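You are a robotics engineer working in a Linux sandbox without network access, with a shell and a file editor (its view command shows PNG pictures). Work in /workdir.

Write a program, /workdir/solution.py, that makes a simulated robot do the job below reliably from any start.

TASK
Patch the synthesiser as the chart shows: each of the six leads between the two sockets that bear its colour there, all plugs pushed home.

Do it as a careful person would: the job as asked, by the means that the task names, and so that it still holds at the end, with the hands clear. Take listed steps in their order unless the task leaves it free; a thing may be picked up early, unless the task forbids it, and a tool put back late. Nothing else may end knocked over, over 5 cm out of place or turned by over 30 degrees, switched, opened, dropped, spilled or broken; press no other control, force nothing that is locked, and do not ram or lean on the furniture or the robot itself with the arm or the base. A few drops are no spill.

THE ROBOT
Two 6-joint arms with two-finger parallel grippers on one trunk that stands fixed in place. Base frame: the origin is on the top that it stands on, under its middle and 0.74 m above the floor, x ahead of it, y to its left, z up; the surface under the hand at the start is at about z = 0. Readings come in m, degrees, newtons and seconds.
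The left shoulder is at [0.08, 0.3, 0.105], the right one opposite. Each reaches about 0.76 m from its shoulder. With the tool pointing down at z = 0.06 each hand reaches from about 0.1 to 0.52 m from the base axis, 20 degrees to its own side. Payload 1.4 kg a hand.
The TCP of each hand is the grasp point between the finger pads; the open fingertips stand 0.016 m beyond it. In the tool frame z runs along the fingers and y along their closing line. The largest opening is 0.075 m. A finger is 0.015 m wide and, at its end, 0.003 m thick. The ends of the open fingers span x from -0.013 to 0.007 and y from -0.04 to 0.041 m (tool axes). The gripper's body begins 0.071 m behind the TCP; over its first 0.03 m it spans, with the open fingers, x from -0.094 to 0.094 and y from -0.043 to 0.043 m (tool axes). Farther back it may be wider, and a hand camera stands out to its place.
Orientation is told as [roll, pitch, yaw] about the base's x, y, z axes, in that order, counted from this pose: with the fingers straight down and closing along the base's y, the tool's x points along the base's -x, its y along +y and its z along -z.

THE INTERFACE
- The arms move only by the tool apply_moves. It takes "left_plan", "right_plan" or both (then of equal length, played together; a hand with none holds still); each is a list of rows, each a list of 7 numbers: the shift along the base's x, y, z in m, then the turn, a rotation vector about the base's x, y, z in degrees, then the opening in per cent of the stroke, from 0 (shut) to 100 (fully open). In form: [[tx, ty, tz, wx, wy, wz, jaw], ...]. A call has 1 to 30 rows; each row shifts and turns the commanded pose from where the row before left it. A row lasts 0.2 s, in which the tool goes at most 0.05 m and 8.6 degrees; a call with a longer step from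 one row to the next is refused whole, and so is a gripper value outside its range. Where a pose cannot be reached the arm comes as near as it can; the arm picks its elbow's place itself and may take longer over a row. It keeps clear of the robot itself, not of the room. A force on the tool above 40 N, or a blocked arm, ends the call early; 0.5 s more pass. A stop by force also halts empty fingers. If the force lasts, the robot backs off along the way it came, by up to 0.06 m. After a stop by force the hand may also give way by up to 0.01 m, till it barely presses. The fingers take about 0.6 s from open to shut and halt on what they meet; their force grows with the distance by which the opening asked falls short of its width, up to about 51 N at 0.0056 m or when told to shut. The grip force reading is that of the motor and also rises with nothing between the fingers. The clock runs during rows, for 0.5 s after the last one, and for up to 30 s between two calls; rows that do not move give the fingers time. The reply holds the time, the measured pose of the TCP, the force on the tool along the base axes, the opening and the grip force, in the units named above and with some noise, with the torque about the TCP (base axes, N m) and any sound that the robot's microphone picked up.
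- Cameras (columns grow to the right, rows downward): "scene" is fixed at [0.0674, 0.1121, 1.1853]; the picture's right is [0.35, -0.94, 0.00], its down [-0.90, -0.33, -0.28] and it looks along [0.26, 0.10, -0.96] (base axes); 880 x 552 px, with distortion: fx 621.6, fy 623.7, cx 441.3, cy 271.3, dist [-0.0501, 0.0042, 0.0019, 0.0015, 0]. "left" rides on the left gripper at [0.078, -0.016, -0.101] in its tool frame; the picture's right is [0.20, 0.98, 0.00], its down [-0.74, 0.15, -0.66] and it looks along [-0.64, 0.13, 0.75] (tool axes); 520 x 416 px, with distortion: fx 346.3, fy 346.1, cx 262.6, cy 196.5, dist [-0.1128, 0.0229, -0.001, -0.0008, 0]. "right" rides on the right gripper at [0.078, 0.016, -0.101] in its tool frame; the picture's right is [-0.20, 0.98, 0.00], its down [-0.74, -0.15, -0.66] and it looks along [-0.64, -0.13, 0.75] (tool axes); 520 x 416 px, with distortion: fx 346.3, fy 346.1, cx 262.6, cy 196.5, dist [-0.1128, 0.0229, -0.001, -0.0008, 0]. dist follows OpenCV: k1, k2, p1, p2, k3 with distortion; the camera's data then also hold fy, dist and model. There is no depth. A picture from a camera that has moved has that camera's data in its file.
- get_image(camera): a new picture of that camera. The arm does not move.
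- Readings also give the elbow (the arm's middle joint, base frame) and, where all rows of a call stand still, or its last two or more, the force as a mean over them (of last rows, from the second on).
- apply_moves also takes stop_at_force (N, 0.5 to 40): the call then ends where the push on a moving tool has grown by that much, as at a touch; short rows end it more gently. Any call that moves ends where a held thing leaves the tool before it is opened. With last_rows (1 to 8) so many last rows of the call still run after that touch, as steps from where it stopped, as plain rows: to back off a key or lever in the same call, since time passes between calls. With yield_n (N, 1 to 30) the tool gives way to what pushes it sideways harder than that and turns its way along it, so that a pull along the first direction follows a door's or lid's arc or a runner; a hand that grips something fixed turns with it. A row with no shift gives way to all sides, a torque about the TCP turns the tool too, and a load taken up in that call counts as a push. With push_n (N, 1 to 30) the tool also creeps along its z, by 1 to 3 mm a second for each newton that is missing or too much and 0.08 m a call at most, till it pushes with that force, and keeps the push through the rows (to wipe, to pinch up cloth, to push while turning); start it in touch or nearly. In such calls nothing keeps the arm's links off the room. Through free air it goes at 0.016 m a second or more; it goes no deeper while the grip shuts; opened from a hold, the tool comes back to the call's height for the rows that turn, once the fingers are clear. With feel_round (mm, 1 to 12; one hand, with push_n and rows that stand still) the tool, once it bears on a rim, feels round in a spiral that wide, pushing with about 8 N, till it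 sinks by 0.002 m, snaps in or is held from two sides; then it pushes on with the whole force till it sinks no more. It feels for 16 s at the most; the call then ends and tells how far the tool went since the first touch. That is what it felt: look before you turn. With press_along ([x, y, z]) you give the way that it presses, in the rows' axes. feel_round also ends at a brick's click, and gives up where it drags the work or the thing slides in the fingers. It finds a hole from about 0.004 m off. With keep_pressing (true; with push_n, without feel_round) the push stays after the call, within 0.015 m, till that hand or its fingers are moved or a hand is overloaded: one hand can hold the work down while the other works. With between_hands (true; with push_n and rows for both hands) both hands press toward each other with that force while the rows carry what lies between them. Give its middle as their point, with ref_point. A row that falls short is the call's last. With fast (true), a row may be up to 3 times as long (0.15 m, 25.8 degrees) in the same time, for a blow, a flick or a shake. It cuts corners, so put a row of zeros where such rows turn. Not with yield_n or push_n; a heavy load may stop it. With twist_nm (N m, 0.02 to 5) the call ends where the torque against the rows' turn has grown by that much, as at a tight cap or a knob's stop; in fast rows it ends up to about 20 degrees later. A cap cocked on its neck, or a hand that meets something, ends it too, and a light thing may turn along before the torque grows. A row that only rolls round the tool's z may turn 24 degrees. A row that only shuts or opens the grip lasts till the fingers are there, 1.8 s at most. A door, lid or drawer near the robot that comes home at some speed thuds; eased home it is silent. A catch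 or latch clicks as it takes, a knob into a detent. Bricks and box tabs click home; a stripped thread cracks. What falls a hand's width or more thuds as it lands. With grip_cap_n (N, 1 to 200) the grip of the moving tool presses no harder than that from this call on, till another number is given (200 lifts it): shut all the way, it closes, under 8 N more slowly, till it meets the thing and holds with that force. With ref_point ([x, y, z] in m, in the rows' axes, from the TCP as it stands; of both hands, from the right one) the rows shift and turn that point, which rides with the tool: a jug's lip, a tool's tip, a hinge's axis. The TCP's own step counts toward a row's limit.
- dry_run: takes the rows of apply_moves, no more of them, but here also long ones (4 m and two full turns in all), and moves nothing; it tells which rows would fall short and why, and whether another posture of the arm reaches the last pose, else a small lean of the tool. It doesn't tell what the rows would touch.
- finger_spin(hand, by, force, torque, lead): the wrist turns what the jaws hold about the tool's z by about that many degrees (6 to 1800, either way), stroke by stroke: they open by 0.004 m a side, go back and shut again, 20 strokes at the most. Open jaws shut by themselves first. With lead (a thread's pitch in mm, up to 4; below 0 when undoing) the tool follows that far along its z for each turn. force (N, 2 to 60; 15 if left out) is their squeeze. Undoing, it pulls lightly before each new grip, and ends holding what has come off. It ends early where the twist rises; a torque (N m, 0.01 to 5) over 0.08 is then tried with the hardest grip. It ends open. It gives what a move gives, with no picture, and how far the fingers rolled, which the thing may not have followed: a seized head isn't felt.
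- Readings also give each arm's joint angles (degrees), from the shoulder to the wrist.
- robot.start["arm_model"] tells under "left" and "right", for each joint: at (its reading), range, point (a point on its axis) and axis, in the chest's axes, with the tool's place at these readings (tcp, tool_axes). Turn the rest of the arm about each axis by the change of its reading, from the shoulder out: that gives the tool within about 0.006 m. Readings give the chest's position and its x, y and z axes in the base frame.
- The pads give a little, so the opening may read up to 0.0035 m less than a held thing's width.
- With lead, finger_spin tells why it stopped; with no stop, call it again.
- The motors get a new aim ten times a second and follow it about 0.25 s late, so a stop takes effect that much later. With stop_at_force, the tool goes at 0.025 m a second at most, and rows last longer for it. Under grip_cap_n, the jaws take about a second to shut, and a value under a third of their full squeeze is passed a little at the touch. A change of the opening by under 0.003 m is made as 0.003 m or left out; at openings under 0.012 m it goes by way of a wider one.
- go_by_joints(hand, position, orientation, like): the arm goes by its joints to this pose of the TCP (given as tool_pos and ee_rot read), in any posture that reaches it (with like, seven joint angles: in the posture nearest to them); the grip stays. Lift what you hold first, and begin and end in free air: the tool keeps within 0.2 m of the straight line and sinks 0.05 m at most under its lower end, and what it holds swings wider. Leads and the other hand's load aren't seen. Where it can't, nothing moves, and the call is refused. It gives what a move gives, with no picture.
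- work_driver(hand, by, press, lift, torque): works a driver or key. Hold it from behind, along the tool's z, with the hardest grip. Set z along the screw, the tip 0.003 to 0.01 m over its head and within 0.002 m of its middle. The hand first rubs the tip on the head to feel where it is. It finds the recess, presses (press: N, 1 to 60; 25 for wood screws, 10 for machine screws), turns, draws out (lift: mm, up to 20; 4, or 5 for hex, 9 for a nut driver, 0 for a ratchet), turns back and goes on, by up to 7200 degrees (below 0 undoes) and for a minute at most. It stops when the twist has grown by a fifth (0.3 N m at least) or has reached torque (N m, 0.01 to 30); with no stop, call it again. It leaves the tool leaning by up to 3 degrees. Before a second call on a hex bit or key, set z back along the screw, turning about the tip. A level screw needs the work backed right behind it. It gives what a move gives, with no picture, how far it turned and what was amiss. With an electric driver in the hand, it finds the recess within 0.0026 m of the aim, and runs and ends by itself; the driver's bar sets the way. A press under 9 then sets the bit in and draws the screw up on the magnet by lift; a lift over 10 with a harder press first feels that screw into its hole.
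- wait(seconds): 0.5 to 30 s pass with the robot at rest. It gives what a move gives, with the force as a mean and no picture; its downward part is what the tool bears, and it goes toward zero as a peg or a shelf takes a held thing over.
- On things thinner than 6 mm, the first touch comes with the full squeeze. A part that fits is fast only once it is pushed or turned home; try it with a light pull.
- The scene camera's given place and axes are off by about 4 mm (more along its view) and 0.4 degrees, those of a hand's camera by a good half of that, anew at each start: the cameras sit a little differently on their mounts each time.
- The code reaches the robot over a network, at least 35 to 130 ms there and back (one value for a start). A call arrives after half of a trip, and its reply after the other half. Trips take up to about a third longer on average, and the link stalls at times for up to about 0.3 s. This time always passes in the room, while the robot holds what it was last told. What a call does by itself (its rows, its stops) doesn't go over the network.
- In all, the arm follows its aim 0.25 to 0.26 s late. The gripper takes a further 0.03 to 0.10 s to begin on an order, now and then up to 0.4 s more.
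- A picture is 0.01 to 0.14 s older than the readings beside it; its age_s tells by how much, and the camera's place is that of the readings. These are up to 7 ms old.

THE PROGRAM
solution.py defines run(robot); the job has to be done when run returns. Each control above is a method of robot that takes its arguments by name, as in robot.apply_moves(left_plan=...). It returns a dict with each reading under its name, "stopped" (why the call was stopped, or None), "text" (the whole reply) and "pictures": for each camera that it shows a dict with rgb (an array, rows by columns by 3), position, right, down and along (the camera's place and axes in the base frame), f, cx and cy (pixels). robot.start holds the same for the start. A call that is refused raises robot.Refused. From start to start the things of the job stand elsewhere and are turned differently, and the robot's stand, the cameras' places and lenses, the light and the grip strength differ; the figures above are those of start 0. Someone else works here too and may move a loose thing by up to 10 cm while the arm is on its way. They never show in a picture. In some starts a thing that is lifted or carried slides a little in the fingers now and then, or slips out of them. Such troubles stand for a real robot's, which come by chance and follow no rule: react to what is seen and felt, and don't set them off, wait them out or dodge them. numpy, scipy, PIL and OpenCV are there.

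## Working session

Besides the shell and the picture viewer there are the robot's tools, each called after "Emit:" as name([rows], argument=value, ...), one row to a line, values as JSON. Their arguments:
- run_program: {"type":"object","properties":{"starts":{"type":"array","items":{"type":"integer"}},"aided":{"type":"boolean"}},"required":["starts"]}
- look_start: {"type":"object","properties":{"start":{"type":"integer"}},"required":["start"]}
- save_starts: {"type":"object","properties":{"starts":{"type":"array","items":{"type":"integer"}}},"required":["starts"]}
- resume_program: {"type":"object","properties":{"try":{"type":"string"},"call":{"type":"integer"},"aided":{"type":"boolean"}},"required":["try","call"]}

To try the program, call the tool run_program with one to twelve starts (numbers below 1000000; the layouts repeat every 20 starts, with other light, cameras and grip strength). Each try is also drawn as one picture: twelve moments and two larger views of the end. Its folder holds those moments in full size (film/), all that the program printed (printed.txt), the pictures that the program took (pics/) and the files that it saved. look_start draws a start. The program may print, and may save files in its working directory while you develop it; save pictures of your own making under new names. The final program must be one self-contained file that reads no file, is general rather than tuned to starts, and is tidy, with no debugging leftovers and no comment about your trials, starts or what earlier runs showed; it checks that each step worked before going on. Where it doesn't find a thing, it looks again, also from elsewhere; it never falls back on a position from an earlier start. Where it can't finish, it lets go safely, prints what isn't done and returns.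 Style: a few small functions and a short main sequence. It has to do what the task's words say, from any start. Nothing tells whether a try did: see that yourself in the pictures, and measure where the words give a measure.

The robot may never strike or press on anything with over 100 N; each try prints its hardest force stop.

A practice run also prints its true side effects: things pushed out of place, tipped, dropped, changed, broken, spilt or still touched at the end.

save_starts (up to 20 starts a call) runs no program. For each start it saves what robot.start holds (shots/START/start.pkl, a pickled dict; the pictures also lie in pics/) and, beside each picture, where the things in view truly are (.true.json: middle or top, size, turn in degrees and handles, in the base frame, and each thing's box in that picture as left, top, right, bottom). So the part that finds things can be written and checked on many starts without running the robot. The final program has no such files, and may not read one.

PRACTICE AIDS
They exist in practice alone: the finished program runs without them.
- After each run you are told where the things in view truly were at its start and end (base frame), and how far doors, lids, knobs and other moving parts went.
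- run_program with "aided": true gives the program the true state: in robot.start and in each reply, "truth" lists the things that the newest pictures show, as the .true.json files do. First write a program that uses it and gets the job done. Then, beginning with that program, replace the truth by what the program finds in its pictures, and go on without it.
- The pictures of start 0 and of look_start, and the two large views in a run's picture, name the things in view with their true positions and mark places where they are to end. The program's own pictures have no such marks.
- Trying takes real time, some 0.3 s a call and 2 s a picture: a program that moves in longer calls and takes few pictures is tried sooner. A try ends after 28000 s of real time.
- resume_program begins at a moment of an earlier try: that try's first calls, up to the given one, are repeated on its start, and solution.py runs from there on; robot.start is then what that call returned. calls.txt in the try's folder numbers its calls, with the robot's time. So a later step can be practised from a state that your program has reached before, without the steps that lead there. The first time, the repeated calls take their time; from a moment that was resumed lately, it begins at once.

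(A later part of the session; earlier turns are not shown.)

View /workdir/tmp/s.png

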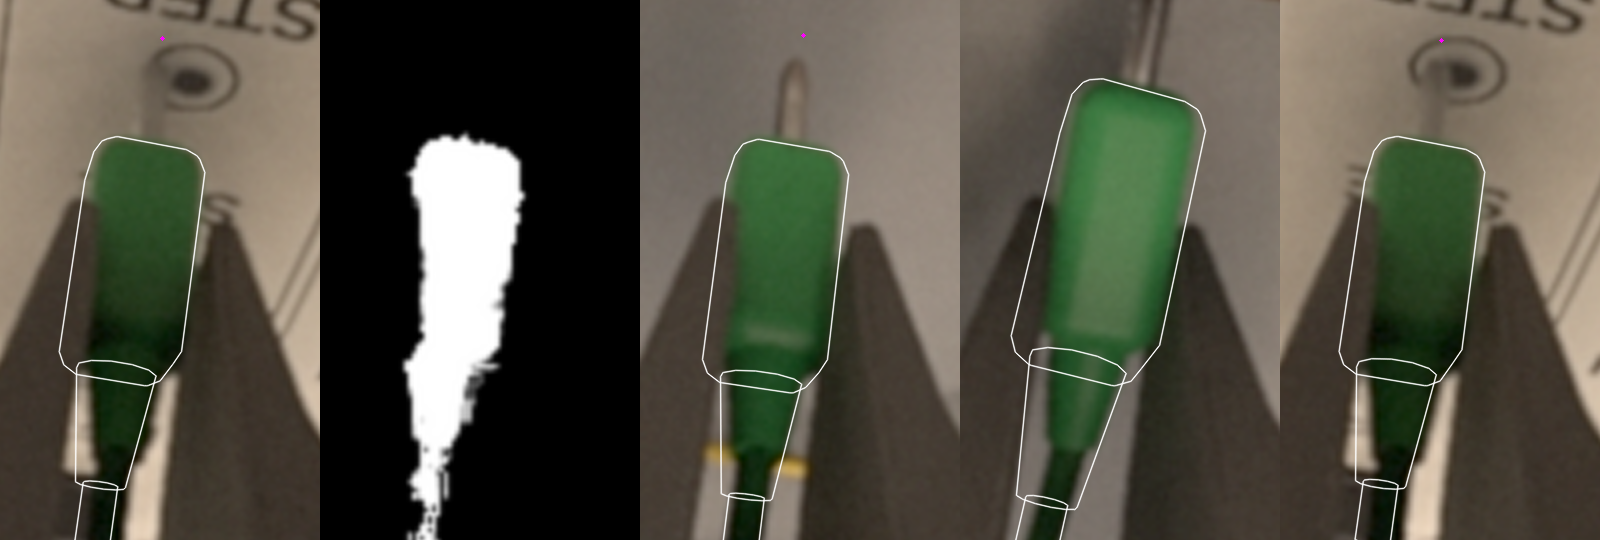

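```bash
cd /workdir && ls && cat build.sh && cat p1_arm.py
```

```text
base.py
build.sh
cal1.py
cal2.py
cal3.py
cal4.py
col1.py
dev.py
e10.py
e2.py
e3.py
e4.py
e5.py
e6.py
e7.py
e8.py
e9.py
kin.py
mk.sh
off.py
p1_arm.py
p2_see.py
pan.py
pics
runs
sh.py
shots
solution.py
start0
t1.py
t2.py
t3.py
t4.py
t5.py
t6.py
tmp
tools.py
vis0.py
#!/bin/bash
cd /workdir; cat p1_arm.py p2_see.py "$@" > solution.py; python3 -c "import solution"
"""Patch the synthesiser as its chart shows.

The hand cameras find the socket grid, which also serves to calibrate both arms, and read the
chart. The left hand takes each plug, stands it upright in its fingers against a wall of the
synthesiser and pushes it home. The right hand fetches plugs that lie out of the left one's reach.
Lengths are in metres and angles in degrees; a pose is a position and a rotation matrix.
"""
import itertools

import cv2
import numpy as np
from scipy.optimize import least_squares

X, Y, Z = np.eye(3)

# The arm. Its joints: base, shoulder, elbow, wrist pitch, wrist swing, wrist roll.
UPPER_ARM, FOREARM, WRIST = 0.264, np.array([0.245, 0, 0.06]), 0.074
PADS = 0.012 * Z                                  # the point that holds a plug, seen from the TCP
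HAND = np.array([0.044, 0, 0.1663]) + PADS
TOOL_AHEAD = np.array([[0, 0, 1.0], [0, 1, 0], [-1, 0, 0]])
TOOL_DOWN = np.diag([-1.0, 1, -1])
LOWEST = np.array([-130, -60, -70, -88, -88, -118.0])
HIGHEST = np.array([130, 110, 51, 88, 88, 118.0])
STROKE = 0.075
# Outlines in tool axes, from the pads: a finger as (x, thickness, z), then body and camera.
FINGER = np.array([[[-0.004, 0.003, 0.004], [0.007, 0.003, 0.004]],
                   [[-0.026, 0.009, -0.026], [0.010, 0.009, -0.026]],
                   [[-0.045, 0.024, -0.060], [0.013, 0.024, -0.060]],
                   [[-0.045, 0.026, -0.085], [0.016, 0.026, -0.085]]])
BODY = np.array([[x, y, z] for x in (-0.094, -0.045, 0.02) for y in (-0.043, 0, 0.043)
                 for z in (-0.068, -0.12)]
                + [[x, y, z] for x, z in ((0.09, -0.105), (0.1, -0.14)) for y in (-0.04, 0, 0.04)])


class Trouble(Exception):
    """A step did not work out."""


def unit(v):
    return np.asarray(v, float) / np.linalg.norm(v)


def distance(a, b):
    return float(np.linalg.norm(np.subtract(a, b)))


def turn(vector):
    """The rotation matrix of a rotation vector."""
    return cv2.Rodrigues(np.radians(np.asarray(vector, float)))[0]


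def turn_vector(R):
    return np.degrees(cv2.Rodrigues(R)[0].ravel())


def frame(z, x):
    """Axes with z as given and x as near to the given one as can be."""
    z = unit(z)
    x = unit(x - z * np.dot(x, z))
    return np.column_stack([x, np.cross(z, x), z])


def heading(degrees, dip=0.0):
    a, d = np.radians(degrees), np.radians(dip)
    return np.array([np.cos(a) * np.cos(d), np.sin(a) * np.cos(d), -np.sin(d)])


def bearing(v):
    return np.degrees(np.arctan2(v[1], v[0]))


def forward(foot, q):
    """The pose of the pads at these joint angles."""
    base = turn(q[0] * Z)
    upper, fore, wrist = (base @ turn(a * Y) for a in np.cumsum(q[1:4]))
    R = wrist @ turn(q[4] * Z) @ turn(q[5] * X) @ TOOL_AHEAD
    links = 0.02 * base[:, 0] + UPPER_ARM * upper[:, 2] + fore @ FOREARM + WRIST * wrist[:, 0]
    return foot + links + R @ HAND, R


def inverse(foot, p, R):
    """The joint angles for a pose of the pads, or None beyond the arm's length."""
    w = p - R @ HAND - foot
    M = turn(-bearing(w) * Z) @ R @ TOOL_AHEAD.T
    pitch = np.arctan2(-M[2, 0], M[0, 0])
    pitch += 2 * np.pi * (pitch < -2)
    u, v = np.hypot(*w[:2]) - 0.02 - WRIST * np.cos(pitch), w[2] + WRIST * np.sin(pitch)
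    d, a, b = np.hypot(u, v), UPPER_ARM, np.linalg.norm(FOREARM)
    if not 0.06 < d < a + b:
        return None
    shoulder = np.arctan2(u, v) - np.arccos((a * a + d * d - b * b) / (2 * a * d))
    elbow = np.arccos((d * d - a * a - b * b) / (2 * a * b)) - np.arctan2(FOREARM[0], FOREARM[2])
    return np.r_[bearing(w), np.degrees([shoulder, elbow, pitch - shoulder - elbow,
                                         np.arcsin(M[1, 0]), np.arctan2(-M[1, 2], M[1, 1])])]


def finger_points(width):
    """Corner points of both fingers at this opening: finger, station, corner, xyz."""
    inner = FINGER * [1, 0, 1]
    one = np.concatenate([inner, FINGER], axis=1) + Y * width / 2
    return np.array([one, one * [1, -1, 1]])


class Arm:
    """One arm with its camera. Poses are true ones: the readings put right by `errors`."""

    def __init__(self, robot, name):
        self.robot, self.name = robot, name
        start = robot.start
        base_joint = start["arm_model"][name]["point"][0]
        self.foot = np.add(start["chest position"], np.multiply(base_joint, [1, 1, 0]))
        self.errors = np.zeros(12)       # of the joints' zeros, the camera's turn and its place
        self.white = np.ones(3)          # the colour of the panel in this camera
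        self.opening = STROKE
        self.note(start)
        self.aim = p, R = self.read
        camera = start["pictures"][name]
        self.mount = R.T @ (camera["position"] - p), R.T @ camera_axes(camera)

    def note(self, reply):
        roll, pitch, yaw = reply[self.name + "_ee_rot"]
        R = turn(yaw * Z) @ turn(pitch * Y) @ turn(roll * X) @ TOOL_DOWN
        self.read = reply[self.name + "_tool_pos"] + R @ PADS, R
        self.width = reply[self.name + "_grip_width"]

    def true_pose(self, read=None, errors=None):
        errors = self.errors if errors is None else errors
        return forward(self.foot, inverse(self.foot, *(read or self.read)) + errors[:6])

    def camera_pose(self, p, R, errors=None):
        errors = self.errors if errors is None else errors
        return p + R @ (self.mount[0] + errors[9:]), R @ turn(errors[6:9]) @ self.mount[1]

    def joints(self, p, R):
        q = inverse(self.foot, p, R)
        return None if q is None else q - self.errors[:6]

    def slack(self, p, R):
        """How far the nearest joint is from its limit at this pose."""
        q = self.joints(p, R)
        return -90.0 if q is None else min((q - LOWEST).min(), (HIGHEST - q).min())

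    def outward(self, p):
        return unit((p - self.foot) * [1, 1, 0])

    def leaning(self, p, R):
        """The pose leant outward as little as it takes to be in reach."""
        for lean in range(0, 80, 2):
            leant = turn(lean * np.cross(self.outward(p), Z)) @ R
            if self.slack(p, leant) > 2:
                return p, leant
        raise Trouble(f"the {self.name} hand cannot reach {np.round(p, 3)}")

    def follow(self, poses, step=0.04, **options):
        """Go through these poses, in rows of at most `step`; gives the replies' text."""
        rows = []
        for pose in poses:
            if self.slack(*pose) < 0:
                raise Trouble(f"the {self.name} hand cannot reach {np.round(pose[0], 3)}")
        for pose in poses:
            (p0, R0), (p1, R1) = self.aim, forward(self.foot, self.joints(*pose))
            shift, twist = p1 - R1 @ PADS - p0 + R0 @ PADS, turn_vector(R1 @ R0.T)
            count = 1 + int(max(np.linalg.norm(shift) / step, np.linalg.norm(twist) / 8))
            rows += [np.r_[shift, twist] / count] * count
            self.aim = p1, R1
        return "".join(self.send(rows[i:i + 30], **options) for i in range(0, len(rows), 30))

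    def send(self, rows, **options):
        plan = [[*map(float, row), 100 * self.opening / STROKE] for row in rows]
        reply = self.robot.apply_moves(**{self.name + "_plan": plan}, **options)
        self.note(reply)
        if reply["stopped"] or "out of reach" in reply["text"]:
            self.aim = self.read
            raise Trouble(f"the {self.name} arm stopped short: {reply['stopped']}")
        return reply["text"]

    def grip(self, opening, squeeze=200):
        self.opening = opening
        self.send([np.zeros(6)], grip_cap_n=squeeze)

    def shift(self, by, step=0.02):
        """Move the aim by this much, whatever the hand touches."""
        p, R = self.true_pose(self.aim)
        return self.follow([(p + by, R)], step)

    def go(self, p, R, step=0.02):
        """Go straight to a nearby pose, making up for the arm's sag."""
        self.aim = self.read
        self.follow([(p, R)], step)

    def way(self, p, R, height):
        """Poses that lead up to `height`, across and down to the given pose."""
        p0, R0 = self.true_pose()
        q0, q1 = inverse(self.foot, p0, R0), inverse(self.foot, *self.leaning(p, R))
        top0, top1 = (np.r_[a[:2], max(a[2], height)] for a in (p0, p))
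        radii = [distance(a[:2], self.foot[:2]) for a in (p0, p)]
        bearings = [bearing(a - self.foot) for a in (p0, p)]
        poses = [(p0 + (top0 - p0) * k, R0) for k in (0.25, 0.5, 1) if height > p0[2]]
        count = 1 + int(max(distance(top0, top1) / 0.035, np.abs(q1 - q0).max() / 7))
        for k in np.linspace(0, 1, count + 1)[1:]:
            radius, angle, z = (np.interp(k, (0, 1), pair) for pair in (radii, bearings, (top0[2], top1[2])))
            poses.append((np.r_[(self.foot + radius * heading(angle))[:2], z],
                          forward(self.foot, q0 + (q1 - q0) * k)[1]))
        poses += [(top1 + (p - top1) * k, R) for k in (0.5, 0.75, 1) if height > p[2]]
        return [self.leaning(*pose) for pose in poses]

    def travel(self, p, R, height=0.16):
        self.aim = self.read
        self.follow(self.way(p, R, height))

    def view_pose(self, eye, target, camera_side=None):
        """The pose that puts the camera near `eye` with `target` in sight beyond the fingers."""
        sight = unit([0, -0.22, 1])

        def misfit(q):
            place, axes = self.camera_pose(*forward(self.foot, q + self.errors[:6]))
            return np.r_[(place - eye) * 4, (axes @ sight - unit(target - place)) * 5,
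                         (q[5] - (camera_side or 0)) * (0.02 if camera_side else 0.002)]

        guess = [bearing(eye - self.foot), 0, 0, 50, 0, camera_side or 0]
        q = least_squares(misfit, guess, bounds=(LOWEST + 7, HIGHEST - 7), max_nfev=30).x
        return forward(self.foot, q + self.errors[:6])

    def look(self):
        return View(self, self.robot.get_image(camera=self.name)["pictures"][self.name])


def camera_axes(camera):
    left, _, right = np.linalg.svd(np.column_stack([camera["right"], camera["down"], camera["along"]]))
    return left @ right
```

```bash
cd /workdir && cat p2_see.py && cat dev.py && cat e10.py
```

```text
# The synthesiser, in its own axes: from the middle of the socket grid, x away from the robot.
COLUMNS, ROWS, COLUMN_PITCH, ROW_PITCH = 6, 3, 0.046, 0.036
SOCKETS = list(itertools.product(range(COLUMNS), range(ROWS)))
PANEL_Z, BOARD_Z = 0.061, 0.009
CASE = np.array([[-0.066, -0.15], [0.105, 0.15]])
BOARD = np.array([[-0.16, -0.375], [0.14, 0.375]])
KNOB_X, KNOB_TOP = 0.083, 0.014
MAP_CORNER, MAP_SIZE, MAP_PIXEL = np.array([-0.064, -0.136, 0]), (264, 544), 0.0005
# The chart behind it shows the panel a little enlarged.
CHART_FOOT, CHART_UP, CHART_MIDDLE, CHART_SCALE = np.array([0.19, 0, -PANEL_Z]), heading(0, -60), 0.148, 1.25
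WOOD_HUE = 50
# A plug, from the middle of its body: rings of (place along it, half of a flat, corner radius).
PIN_TIP, BODY_HALF, PLUG_HALF = 0.026, 0.012, 0.006
PLUG_PARTS = [[(end * place, 0.0035, radius) for end in (1, -1)
               for place, radius in ((0.012, 0.0005), (0.0112, 0.0018), (0.0098, 0.0025))],
              [(-0.012, 0, 0.0042), (-0.024, 0, 0.0026)],
              [(-0.024, 0, 0.0018), (-0.030, 0, 0.0018)]]


def blur(image, sigma):
    return cv2.GaussianBlur(image, (0, 0), sigma)


def ramp(x):
    return np.clip(0.5 + 0.5 * x, 0, 1)


def peaks(score, least, spacing):
    """Rows and columns of the local maxima."""
    return np.argwhere((score > least) & (score == cv2.dilate(score, np.ones((spacing, spacing)))))


def refined(score, row, column):
    """The place (column, row) of a maximum to a fraction of a pixel."""
    lines = score[row, column - 1:column + 2], score[row - 1:row + 2, column]
    return [at + (a - c) / (2 * (a - 2 * b + c) - 1e-9) for at, (a, b, c) in zip((column, row), lines)]


def crisp(rgb):
    """The picture with its grain smoothed and its blurred edges made steps again."""
    smooth, window = blur(rgb, 0.8), np.ones((5, 5))
    low, high = cv2.erode(smooth, window), cv2.dilate(smooth, window)
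    share = ((smooth - low).sum(2) / ((high - low).sum(2) + 1e-3))[..., None]
    edge = (high - low).min(2, keepdims=True) > 20
    return np.where(edge, np.where(share < 0.5, low, high), smooth)


def tint(rgb):
    """Hue and saturation of white-balanced colours as complex numbers; shade leaves them alike."""
    r, g, b = np.moveaxis(rgb, -1, 0)
    return (r - g + 1j * (r + g - 2 * b) / 3 ** 0.5) / (r + g + b + 3)


def hue_gap(a, b):
    return np.abs(np.angle(a * np.conj(b), deg=True))


class View:
    """An undistorted picture of a hand camera and where it was taken from."""

    def __init__(self, arm, camera):
        self.arm = arm
        self.K = np.array([[camera["f"], 0, camera["cx"]], [0, camera["fy"], camera["cy"]], [0, 0, 1]])
        self.size = camera["rgb"].shape[1::-1]
        maps = cv2.initUndistortRectifyMap(self.K, np.array(camera["dist"]), None, self.K, self.size, cv2.CV_32FC1)
        self.rgb = cv2.remap(camera["rgb"], *maps, cv2.INTER_CUBIC).astype(np.float32)
        R = camera_axes(camera) @ arm.mount[1].T
        self.read = camera["position"] - R @ arm.mount[0], R
        self.place, self.axes = arm.camera_pose(*arm.true_pose(self.read))
        self.open = self.beside_fingers(arm.width)
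        self.masks, self.tints = {}, None

    def tool(self):
        offset, axes = self.arm.camera_pose(np.zeros(3), np.eye(3))
        R = self.axes @ axes.T
        return self.place - R @ offset, R

    def pixels(self, points):
        seen = (points - self.place) @ self.axes @ self.K.T
        return seen[..., :2] / np.maximum(seen[..., 2:], 1e-3)

    def at_height(self, pixel, z):
        ray = self.axes @ np.linalg.solve(self.K, np.r_[pixel, 1])
        return self.place + ray * (z - self.place[2]) / min(ray[2], -1e-3)

    def scale(self, point):
        """Pixels per metre at this point."""
        return self.K[0, 0] / max((point - self.place) @ self.axes[:, 2], 1e-3)

    def fill(self, mask, points, value):
        outline = np.clip(self.pixels(points.reshape(-1, 3)), -5000, 5000).astype(np.int32)
        cv2.fillConvexPoly(mask, cv2.convexHull(outline), value)

    def beside_fingers(self, width):
        """1 where the gripper does not hide the room."""
        mask = np.ones(self.size[::-1], np.float32)
        p, R = self.tool()
        for finger in finger_points(width):
            for station in range(len(finger) - 1):
                self.fill(mask, p + finger[station:station + 2] @ R.T, 0)
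        mask[int(0.79 * len(mask)):] = 0
        return cv2.erode(mask, np.ones((7, 7)))

    def shows(self, points):
        pixels = np.clip(self.pixels(points), 0, np.subtract(self.size, 1)).astype(int)
        inside = ((pixels > 8) & (pixels < np.subtract(self.size, 8))).all(-1)
        return inside & (self.open[pixels[..., 1], pixels[..., 0]] > 0)

    def flat(self, image, corner, across, down, size):
        """`image` as it lies on a plane; `across` and `down` are the steps of one pixel there."""
        H = self.K @ self.axes.T @ np.column_stack([across, down, corner - self.place])
        return cv2.warpPerspective(image, H, size, flags=cv2.INTER_LINEAR | cv2.WARP_INVERSE_MAP)

    def colour(self, colour):
        """How surely each pixel has this lead's colour, from 0 to 1."""
        if self.tints is None:
            self.tints = tint(crisp(self.rgb) / self.arm.white.astype(np.float32))
        if colour not in self.masks:
            tints = self.tints
            woody = hue_gap(colour, np.exp(1j * np.radians(WOOD_HUE))) < 40
            least, hues = (0.7, 12) if woody else (0.5, 24)
            mask = ramp((abs(tints) / abs(colour) - least) / 0.15) * ramp((hues - hue_gap(tints, colour)) / 3)
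            self.masks[colour] = blur((mask * (self.rgb.max(2) > 5)).astype(np.float32), 0.6)
        return self.masks[colour]


def socket_place(column, row):
    return np.array([((ROWS - 1) / 2 - row) * ROW_PITCH, ((COLUMNS - 1) / 2 - column) * COLUMN_PITCH, 0])


def socket_marks(view, around):
    """Points at panel height where the picture shows a dark hole in a ring."""
    radius = np.hypot(*np.mgrid[-15:16, -15:16]) * MAP_PIXEL
    pattern = -0.9 / (1 + np.exp((radius - 0.0026) / 0.0003)) - 0.45 * np.exp(-((radius - 0.0055) / 0.0006) ** 2)
    corner, size = around - [0.17, 0.3, 0], (680, 1200)
    grey = view.flat(view.rgb.mean(2), corner, X * MAP_PIXEL, Y * MAP_PIXEL, size)
    score = cv2.matchTemplate(grey, pattern.astype(np.float32), cv2.TM_CCOEFF_NORMED)
    marks = [corner + np.r_[np.add(refined(score, row, column), 15), 0] * MAP_PIXEL
             for row, column in peaks(score[1:-1, 1:-1], 0.6, 15) + 1
             if grey[row:row + 31, column:column + 31].std() > 4]
    return np.array([mark for mark in marks if view.shows(mark)]).reshape(-1, 3)


def lattice(marks):
    """The largest set of marks that are neighbours as sockets are: {mark's index: (column, row)}."""
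    best, pitch = {}, np.array([ROW_PITCH, COLUMN_PITCH])
    for seed in range(len(marks)):
        cells, queue = {seed: (0, 0)}, [seed]
        for i in queue:
            for across, down in ((1, 0), (-1, 0), (0, 1), (0, -1)):
                misses = np.linalg.norm((marks - marks[i])[:, :2] / pitch + [down, across], axis=1)
                j, cell = misses.argmin(), (cells[i][0] + across, cells[i][1] + down)
                if misses[j] < 0.3 and j not in cells and cell not in cells.values():
                    cells[j] = cell
                    queue.append(j)
        best = max(best, cells, key=len)
    return best


def sight_grid(view, origin, whole):
    """The camera's pose in the synthesiser's axes from the socket grid, or None."""
    marks = socket_marks(view, origin)
    found = lattice(marks)
    if len(found) < 8:
        return None
    cells = np.array(list(found.values()))
    cells -= cells.min(0)
    spare = np.array([COLUMNS, ROWS]) - 1 - cells.max(0)
    if spare.min() < 0 or spare[1] > 1 or whole and spare.any():
        return None
    points, pixels = np.array([socket_place(*cell) for cell in cells]), view.pixels(marks[list(found)])
    guess = cv2.Rodrigues(view.axes.T)[0], (view.axes.T @ (origin - view.place)).reshape(3, 1)
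    _, spin, offset = cv2.solvePnP(points, pixels, view.K, None, *guess, True)
    if np.std(cv2.projectPoints(points, spin, offset, view.K, None)[0][:, 0] - pixels) > 0.25:
        return None
    axes = cv2.Rodrigues(spin)[0].T
    place = -axes @ offset.ravel()

    def doubt(shift):
        """Sockets that would be in sight but were not found, and the way from the arm's own belief."""
        unfound = np.array([socket_place(*cell) - shift for cell in SOCKETS]) - place
        return (view.shows(unfound @ axes @ view.axes.T + view.place).sum()
                + (distance(origin + place + shift, view.place) / 0.02) ** 2)

    shifts = [socket_place(*cell) - socket_place(0, 0) for cell in np.ndindex(*spare + 1)]
    return place + min(shifts, key=doubt), axes


class Synth:
    """Where the synthesiser stands, how its panel looks and which plugs are in it."""

    def __init__(self, origin):
        self.origin, self.axes = origin, np.eye(3)
        self.sightings = []              # (view, the camera's pose in the synthesiser's axes)
        self.colours = []
        self.plugged = {}                # socket: colour

    def point(self, local):
        return self.origin + local @ self.axes.T

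    def local(self, points):
        return (points - self.origin) @ self.axes

    def socket(self, socket):
        return self.point(socket_place(*socket))

    def outside(self, points, box):
        """How far points lie outside a rectangle on the table; below zero inside it."""
        xy = self.local(points)[..., :2]
        return np.maximum(box[0] - xy, xy - box[1]).max(-1)

    def ground(self, points):
        """The height of what lies under these points."""
        return np.where(self.outside(points, CASE) < 0, PANEL_Z, BOARD_Z * (self.outside(points, BOARD) < 0))

    def calibrate(self, arms):
        """Fit the synthesiser's pose and the arms' errors to all sightings of the grid."""
        usual = np.tile([2, 1, 1, 3, 1.5, 4, 0.2, 0.2, 0.2, 0.0015, 0.0015, 0.002], len(arms))
        usual, ahead = np.r_[1, 1, 0.3, 1, 30, usual], 0.135 * Z

        def adopt(x):
            x = x * usual
            self.origin, self.axes = np.r_[x[:2], PANEL_Z], turn(x[2:5])
            for arm, errors in zip(arms, x[5:].reshape(-1, 12)):
                arm.errors = errors

        def misfit(x):
            adopt(x)
            misses = [x]
            for view, (place, axes) in self.sightings:
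                p, R = view.arm.camera_pose(*view.arm.true_pose(view.read))
                misses += [(self.point(place + axes @ ahead) - p - R @ ahead) / 0.0007,
                           turn_vector(self.axes @ axes @ R.T) / 0.2]
            return np.concatenate(misses)

        start = np.concatenate([self.origin[:2], turn_vector(self.axes)] + [arm.errors for arm in arms])
        adopt(least_squares(misfit, start / usual, loss="soft_l1", f_scale=3, max_nfev=8).x)
        for view, (place, axes) in self.sightings:
            view.place, view.axes = self.point(place), self.axes @ axes

    def on_panel(self, view, image):
        return view.flat(image, self.point(MAP_CORNER), *self.axes.T[:2] * MAP_PIXEL, MAP_SIZE)

    def print_on_panel(self, view):
        """The panel's lettering from above, free of light and shade, and where it is in sight."""
        grey = self.on_panel(view, view.rgb.mean(2))
        paper = blur(cv2.dilate(grey, np.ones((15, 15))), 5)
        return grey / (paper + 1), cv2.erode(self.on_panel(view, view.open), np.ones((5, 5))) > 0.99

    def learn_panel(self, arms):
        """Make a map of the empty panel and take each camera's white from it."""
        prints = [self.print_on_panel(view) for view, _ in self.sightings]
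        weights = [seen * view.scale(self.origin) ** 4 for (_, seen), (view, _) in zip(prints, self.sightings)]
        total = sum(weights) + 1
        self.map = ((sum(w * image for w, (image, _) in zip(weights, prints)) + 1) / total).astype(np.float32)
        for arm in arms:
            white = np.median(np.concatenate([self.on_panel(view, view.rgb)[seen] for (_, seen), (view, _)
                                              in zip(prints, self.sightings) if view.arm is arm]), axis=0)
            arm.white = white / white.mean()

    def locate(self, view):
        """Put the view's pose right by the lettering between the cables; False if too little shows."""
        image, seen = self.print_on_panel(view)
        for colour in self.colours:
            seen &= self.on_panel(view, view.colour(colour)) < 0.3
        half, reach, points, matches = 14, 12, [], []
        for row, column in itertools.product(*(range(half, n - half, half) for n in image.shape)):
            patch = np.s_[row - half:row + half + 1, column - half:column + half + 1]
            top, left = max(row - half - reach, 0), max(column - half - reach, 0)
            if not seen[patch].all() or image[patch].std() < 0.07:
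                continue
            region = self.map[top:row + half + reach + 1, left:column + half + reach + 1]
            score = cv2.matchTemplate(region, image[patch], cv2.TM_CCOEFF_NORMED)
            i, j = np.unravel_index(score.argmax(), score.shape)
            if score[i, j] > 0.75 and 0 < i < score.shape[0] - 1 and 0 < j < score.shape[1] - 1:
                points.append([*np.add(refined(score, i, j), [left + half, top + half]), 0])
                matches.append([column, row, 0])
        if len(points) < 8:
            return False
        points, matches = (self.point(MAP_CORNER + np.array(a) * MAP_PIXEL) for a in (points, matches))
        pixels, place, axes = view.pixels(matches), view.place, view.axes

        def misfit(x):
            view.place, view.axes = place + x[:3] * 0.002, turn(x[3:] * 0.4) @ axes
            return np.r_[x, (view.pixels(points) - pixels).ravel() / 0.5]

        rough = least_squares(misfit, np.zeros(6), loss="soft_l1").x
        misses = misfit(least_squares(misfit, rough, loss="cauchy").x)[6:].reshape(-1, 2)
        if (np.linalg.norm(misses, axis=1) < 2).sum() >= max(8, len(points) / 2):
            return True
        view.place, view.axes = place, axes
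        return False


def read_chart(view, synth):
    """{colour: its two sockets} as the chart shows them, or None if it does not read clearly."""
    pixel, size = 0.001, (460, 300)
    across, down = -synth.axes[:, 1] * pixel, -synth.axes @ CHART_UP * pixel
    corner = synth.point(CHART_FOOT + CHART_UP * CHART_MIDDLE) - across * size[0] / 2 - down * size[1] / 2
    image = blur(view.flat(view.rgb, corner, across, down, size), 1.5) / view.arm.white
    seen = view.flat(view.open, corner, across, down, size) > 0.99
    tints, grey = tint(image), image.mean(2)
    strong, dark = blur(np.minimum(abs(tints), 0.3) * seen, 2), seen * (1 - grey / (blur(grey, 12) + 1))
    grid = np.array([socket_place(*socket) for socket in SOCKETS])
    knobs = grid[::ROWS] * Y + KNOB_X * X

    def spots(points, scale, *shift):
        columns, rows = (np.divide(size, 2) + shift - points[:, 1::-1] * scale / pixel).astype(int).T
        return rows, columns

    layouts = itertools.product(CHART_SCALE * np.arange(0.94, 1.07, 0.02), range(-40, 41, 2), range(-30, 31, 2))
    best = max(layouts, key=lambda a: strong[spots(grid, *a)].sum() + dark[spots(knobs, *a)].sum())
    marked = {socket: value for socket, value in zip(SOCKETS, tints[spots(grid, *best)]) if abs(value) > 0.15}
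    leads = {}
    for socket, value in marked.items():
        alike = [other for other in marked if hue_gap(marked[other], value) < 9]
        if len(alike) != 2:
            return None
        leads[complex(marked[alike[0]] + marked[alike[1]]) / 2] = alike
    clear = seen[spots(grid, *best)].all() and (dark[spots(knobs, *best)] > 0.2).sum() >= 3
    return leads if clear and len(leads) == 6 else None


def ring(place, half, radius):
    angles = np.radians(np.arange(15, 360, 30))
    circle = np.column_stack([np.cos(angles), np.sin(angles)])
    return np.column_stack([np.sign(circle) * half + circle * radius, np.full(len(angles), place)])


PLUG_SHAPE = [np.concatenate([ring(*r) for r in part]) for part in PLUG_PARTS]


class Plug:
    """A plug's pose: the middle of its body, and axes with z toward the pin and y across a flat."""

    def __init__(self, middle, axis, flat=None):
        flat = np.cross(Z, axis) if flat is None else flat
        self.middle, self.axes = np.asarray(middle, float), frame(axis, np.cross(flat, axis))
        self.axis = self.axes[:, 2]
        self.tip = self.middle + PIN_TIP * self.axis

    def parts(self):
        return [self.middle + part @ self.axes.T for part in PLUG_SHAPE]

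    def depth(self, view, pixels):
        """How many pixels deep these pixels lie inside the plug's outline."""
        depths = []
        for part in self.parts():
            hull = cv2.convexHull(view.pixels(part).astype(np.float32))[:, 0]
            edges = np.roll(hull, -1, axis=0) - hull
            inward = edges[:, ::-1] * [-1, 1] / (np.linalg.norm(edges, axis=1, keepdims=True) + 1e-9)
            depths.append((inward @ pixels.T - (inward * hull).sum(1, keepdims=True)).min(0))
        return np.max(depths, axis=0)


class Patch:
    """The pixels of one view round a plug, to hold its outline against."""

    def __init__(self, view, colour, colours, middle):
        self.view, self.scale = view, view.scale(middle)
        centre, radius = view.pixels(middle), 0.036 * self.scale
        stride = 1 + int(radius / 60)
        low = np.clip(centre - radius, 0, view.size).astype(int)
        high = np.clip(centre + radius, 0, view.size).astype(int)
        rows, columns = np.mgrid[low[1]:high[1]:stride, low[0]:high[0]:stride].reshape(2, -1)
        mine = view.colour(colour)[rows, columns]
        others = sum(view.colour(other)[rows, columns] for other in colours if other != colour)
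        use = (mine > 0.5) | (view.open[rows, columns] > 0) & (others < 0.5)
        self.pixels, self.mine = np.column_stack([columns, rows])[use].astype(float), mine[use]
        self.full_area = 0.00036 * (self.scale / stride) ** 2

    def misfit(self, plug, softness=1.5):
        return (ramp(plug.depth(self.view, self.pixels) / softness) - self.mine) / self.full_area ** 0.5

    def match(self, plug):
        """1 where the colour fills the outline and ends there, 0 or less where it doesn't."""
        depth = plug.depth(self.view, self.pixels)
        inside, border = depth > 0.5, (depth < -1) & (depth > -1 - 0.003 * self.scale)
        if inside.sum() < 0.3 * self.full_area or not border.any():
            return 0.0
        return self.mine[inside].mean() - self.mine[border].mean()


def fit_plug(patches, plug_at, count, beliefs=lambda plug: []):
    """The plug, out of those that `plug_at` gives for `count` numbers near 0, that fits best."""
    def misfit(x, softness):
        plug = plug_at(x)
        return np.concatenate([x * 0.005, beliefs(plug)] + [patch.misfit(plug, softness) for patch in patches])

    x = np.zeros(count)
    for softness in (4, 1.5):
        x = least_squares(lambda y: misfit(y - 10, softness), x + 10, diff_step=0.01, max_nfev=10, ftol=1e-4).x - 10
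    return plug_at(x)


def fit_loose_plug(views, colour, synth, guess):
    """A lying plug's pose from one or more views, and how well the last of them bears it out."""
    patches = [Patch(view, colour, synth.colours, guess.middle) for view in views]
    angle, dip = bearing(guess.axis), np.degrees(np.arcsin(-guess.axis[2]))

    def rests(plug):
        lowest = min(plug.tip[2] - 0.002, *(plug.parts()[0][:, 2]))
        return [(lowest - synth.ground(plug.middle)) * (3 if len(views) > 1 else 50),
                plug.axis[2] * (0.02 if len(views) > 1 else 0.2)]

    plug = fit_plug(patches, lambda x: Plug(guess.middle + x[:3] * 0.002, heading(angle + 5 * x[3], dip + 5 * x[4])),
                    5, rests)
    return plug, patches[-1].match(plug)


def loose_plugs(view, colour, synth):
    """The plugs of this colour that lie in sight and are in no socket."""
    mask = (view.colour(colour) > 0.5).astype(np.uint8)
    thickness = blur(cv2.distanceTransform(mask, cv2.DIST_L2, cv2.DIST_MASK_PRECISE), 1.5)
    standing = [view.pixels(synth.socket(s) + Z * h) for s, c in synth.plugged.items() if c == colour
                for h in (0.005, 0.015, 0.025)]
    found = []
    for row, column in sorted(peaks(thickness, 1.2, 7), key=lambda at: -thickness[tuple(at)])[:25]:
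        pixel = np.array([column, row], float)
        for level in (PANEL_Z, BOARD_Z, 0):
            middle = view.at_height(pixel, level + PLUG_HALF)
            if synth.ground(middle) >= level:
                break
        size = view.scale(middle) * PLUG_HALF
        behind = synth.local(middle) - CHART_FOOT
        if (not 0.45 < thickness[row, column] / size < 1.5 or distance(middle, view.place) > 0.65
                or behind[0] > 0 and abs(behind[1]) < 0.24
                or any(distance(pixel, spot) < 1.3 * size for spot in standing)
                or any(distance(middle, plug.middle) < 0.012 for plug in found)):
            continue
        patch = Patch(view, colour, synth.colours, middle)
        guesses = sorted((Plug(middle, heading(angle)) for angle in range(0, 360, 20)),
                         key=lambda plug: np.square(patch.misfit(plug)).sum())
        if patch.match(guesses[0]) < 0.3:
            continue
        turned = next(guess for guess in guesses if guess.axis @ guesses[0].axis < -0.7)
        plug, match = min((fit_loose_plug([view], colour, synth, guess) for guess in (guesses[0], turned)),
                          key=lambda fit: np.square(patch.misfit(fit[0])).sum())
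        if match > 0.6 and all(distance(plug.middle, other.middle) > 0.009 for other in found):
            found.append(plug)
    return found


def held_plug(view, colour, synth, angle):
    """The pose, in tool axes, of the plug in the fingers, expected at this angle to them."""
    p, R = view.tool()

    def in_hand(x):
        return Plug(x[:3] * 0.001, turn(X * x[4] * 0.5) @ turn(Y * (angle + 4 * x[3])) @ Z, Y)

    def in_room(x):
        plug = in_hand(x)
        return Plug(p + R @ plug.middle, R @ plug.axis, R[:, 1])

    patch = Patch(view, colour, synth.colours, p)
    plug = fit_plug([patch], in_room, 5)
    return Plug((plug.middle - p) @ R, plug.axis @ R, Y), patch.match(plug)


# ---- development hooks (never part of the final file)
import pickle as _pk, time as _tm
np.set_printoptions(precision=4,suppress=True,linewidth=200)
LOG=[]; TAG=['']
_look=Arm.look
def _devlook(self):
    r=self.robot.get_image(camera=self.name); pic=r['pictures'][self.name]
    v=View(self,pic); v.truth=r.get('truth'); v.n=len(LOG)
    import sys
    LOG.append(dict(cam=self.name,pic={**pic,'rgb':cv2.imencode('.png',pic['rgb'])[1]},width=self.width,errors=self.errors.copy(),white=self.white.copy(),truth=v.truth,tag=sys._getframe(1).f_code.co_name,mount=self.mount,foot=self.foot))
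    return v
Arm.look=_devlook
def dump(**kw): _pk.dump(dict(log=LOG,**kw),open('log.pkl','wb'))
def survey_panel(arm, arms, synth):
    sign = np.sign(arm.foot[1])
    wanted = 7 if sign > 0 else 5
    toward = unit((arm.foot - synth.origin) * [1, 1, 0])
    spots = ([((-0.06, 0.05, 0.33), 100), ((-0.05, 0.1, 0.22), 100), ((-0.1, -0.02, 0.22), 50), ((-0.13, 0.03, 0.2), None),
              ((-0.1, 0.08, 0.22), -50), ((-0.04, -0.08, 0.22), -100), ((-0.05, 0.04, 0.26), -100), ((-0.1,0,0.35),-100), ((-0.1,0,0.3),60)] if sign > 0 else
             [((-0.05, -0.17, 0.3), 100), ((-0.1, -0.16, 0.22), 50), ((0.0, -0.22, 0.2), None), ((-0.02, -0.17, 0.22), -50),
              ((-0.08, -0.16, 0.27), -100), ((-0.12,-0.1,0.3),100), ((-0.05,-0.12,0.3),-100)])
    count = 0
    for eye, roll in spots:
        target = synth.origin + [0, 0.03 * min(sign, 0), 0]
        pose=arm.view_pose(synth.origin + eye, target, roll)
        arm.travel(*pose)
        view = arm.look()
        sighting = sight_grid(view, synth.origin, not synth.sightings)
        print(arm.name, view.n, arm.joints(*pose).round(), pose[0], view.place-synth.origin, None if sighting is None else (synth.point(sighting[0])-view.place))
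        if sighting:
            if not synth.sightings:
                synth.origin = np.r_[(view.place - sighting[0])[:2], PANEL_Z]
            synth.sightings.append((view, sighting))
            synth.calibrate(arms)
            count += 1
            if count == wanted:
                return
def run(robot):
    t=_tm.time()
    L,R=arms=Arm(robot,'left'),Arm(robot,'right')
    synth=Synth(np.array([0.33,0.19,PANEL_Z]))
    survey_panel(L,arms,synth); print(_tm.time()-t)
    for eye,roll in (((-0.1,0,0.17),None),((-0.08,0.1,0.22),60),((-0.08,-0.05,0.25),-70)):
        L.travel(*L.view_pose(synth.origin+eye,synth.point(CHART_FOOT+CHART_UP*0.16),roll)); v=L.look(); print(v.n,read_chart(v,synth))
    for tg,roll in (((-0.05,0.27),100),((-0.05,0.27),-100),((-0.08,-0.25),-100),((-0.08,-0.25),100)):
        tg=np.r_[synth.origin[:2]+tg,0]; L.travel(*L.view_pose(tg+Z*0.35,tg,roll)); v=L.look(); print(v.n,v.place-tg)
    L.travel(np.array([0.22,0.45,0.22]),turn(Z*45)@turn(-Y*30)@TOOL_DOWN)
    survey_panel(R,arms,synth); synth.learn_panel(arms); print(_tm.time()-t)
    for tg,roll in (((0.43,-0.18),-100),((0.43,-0.4),-100),((0.43,-0.4),100),((0.43,-0.18),100)):
        tg=np.r_[tg,0]; R.travel(*R.view_pose(tg+Z*0.35,tg,roll)); v=R.look(); print(v.n,v.place-tg)
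    print(L.errors,R.errors,synth.origin,turn_vector(synth.axes),L.white,R.white,_tm.time()-t)
    dump(origin=synth.origin,axes=synth.axes,map=synth.map,errors={a.name:a.errors for a in arms},white={a.name:a.white for a in arms})
```

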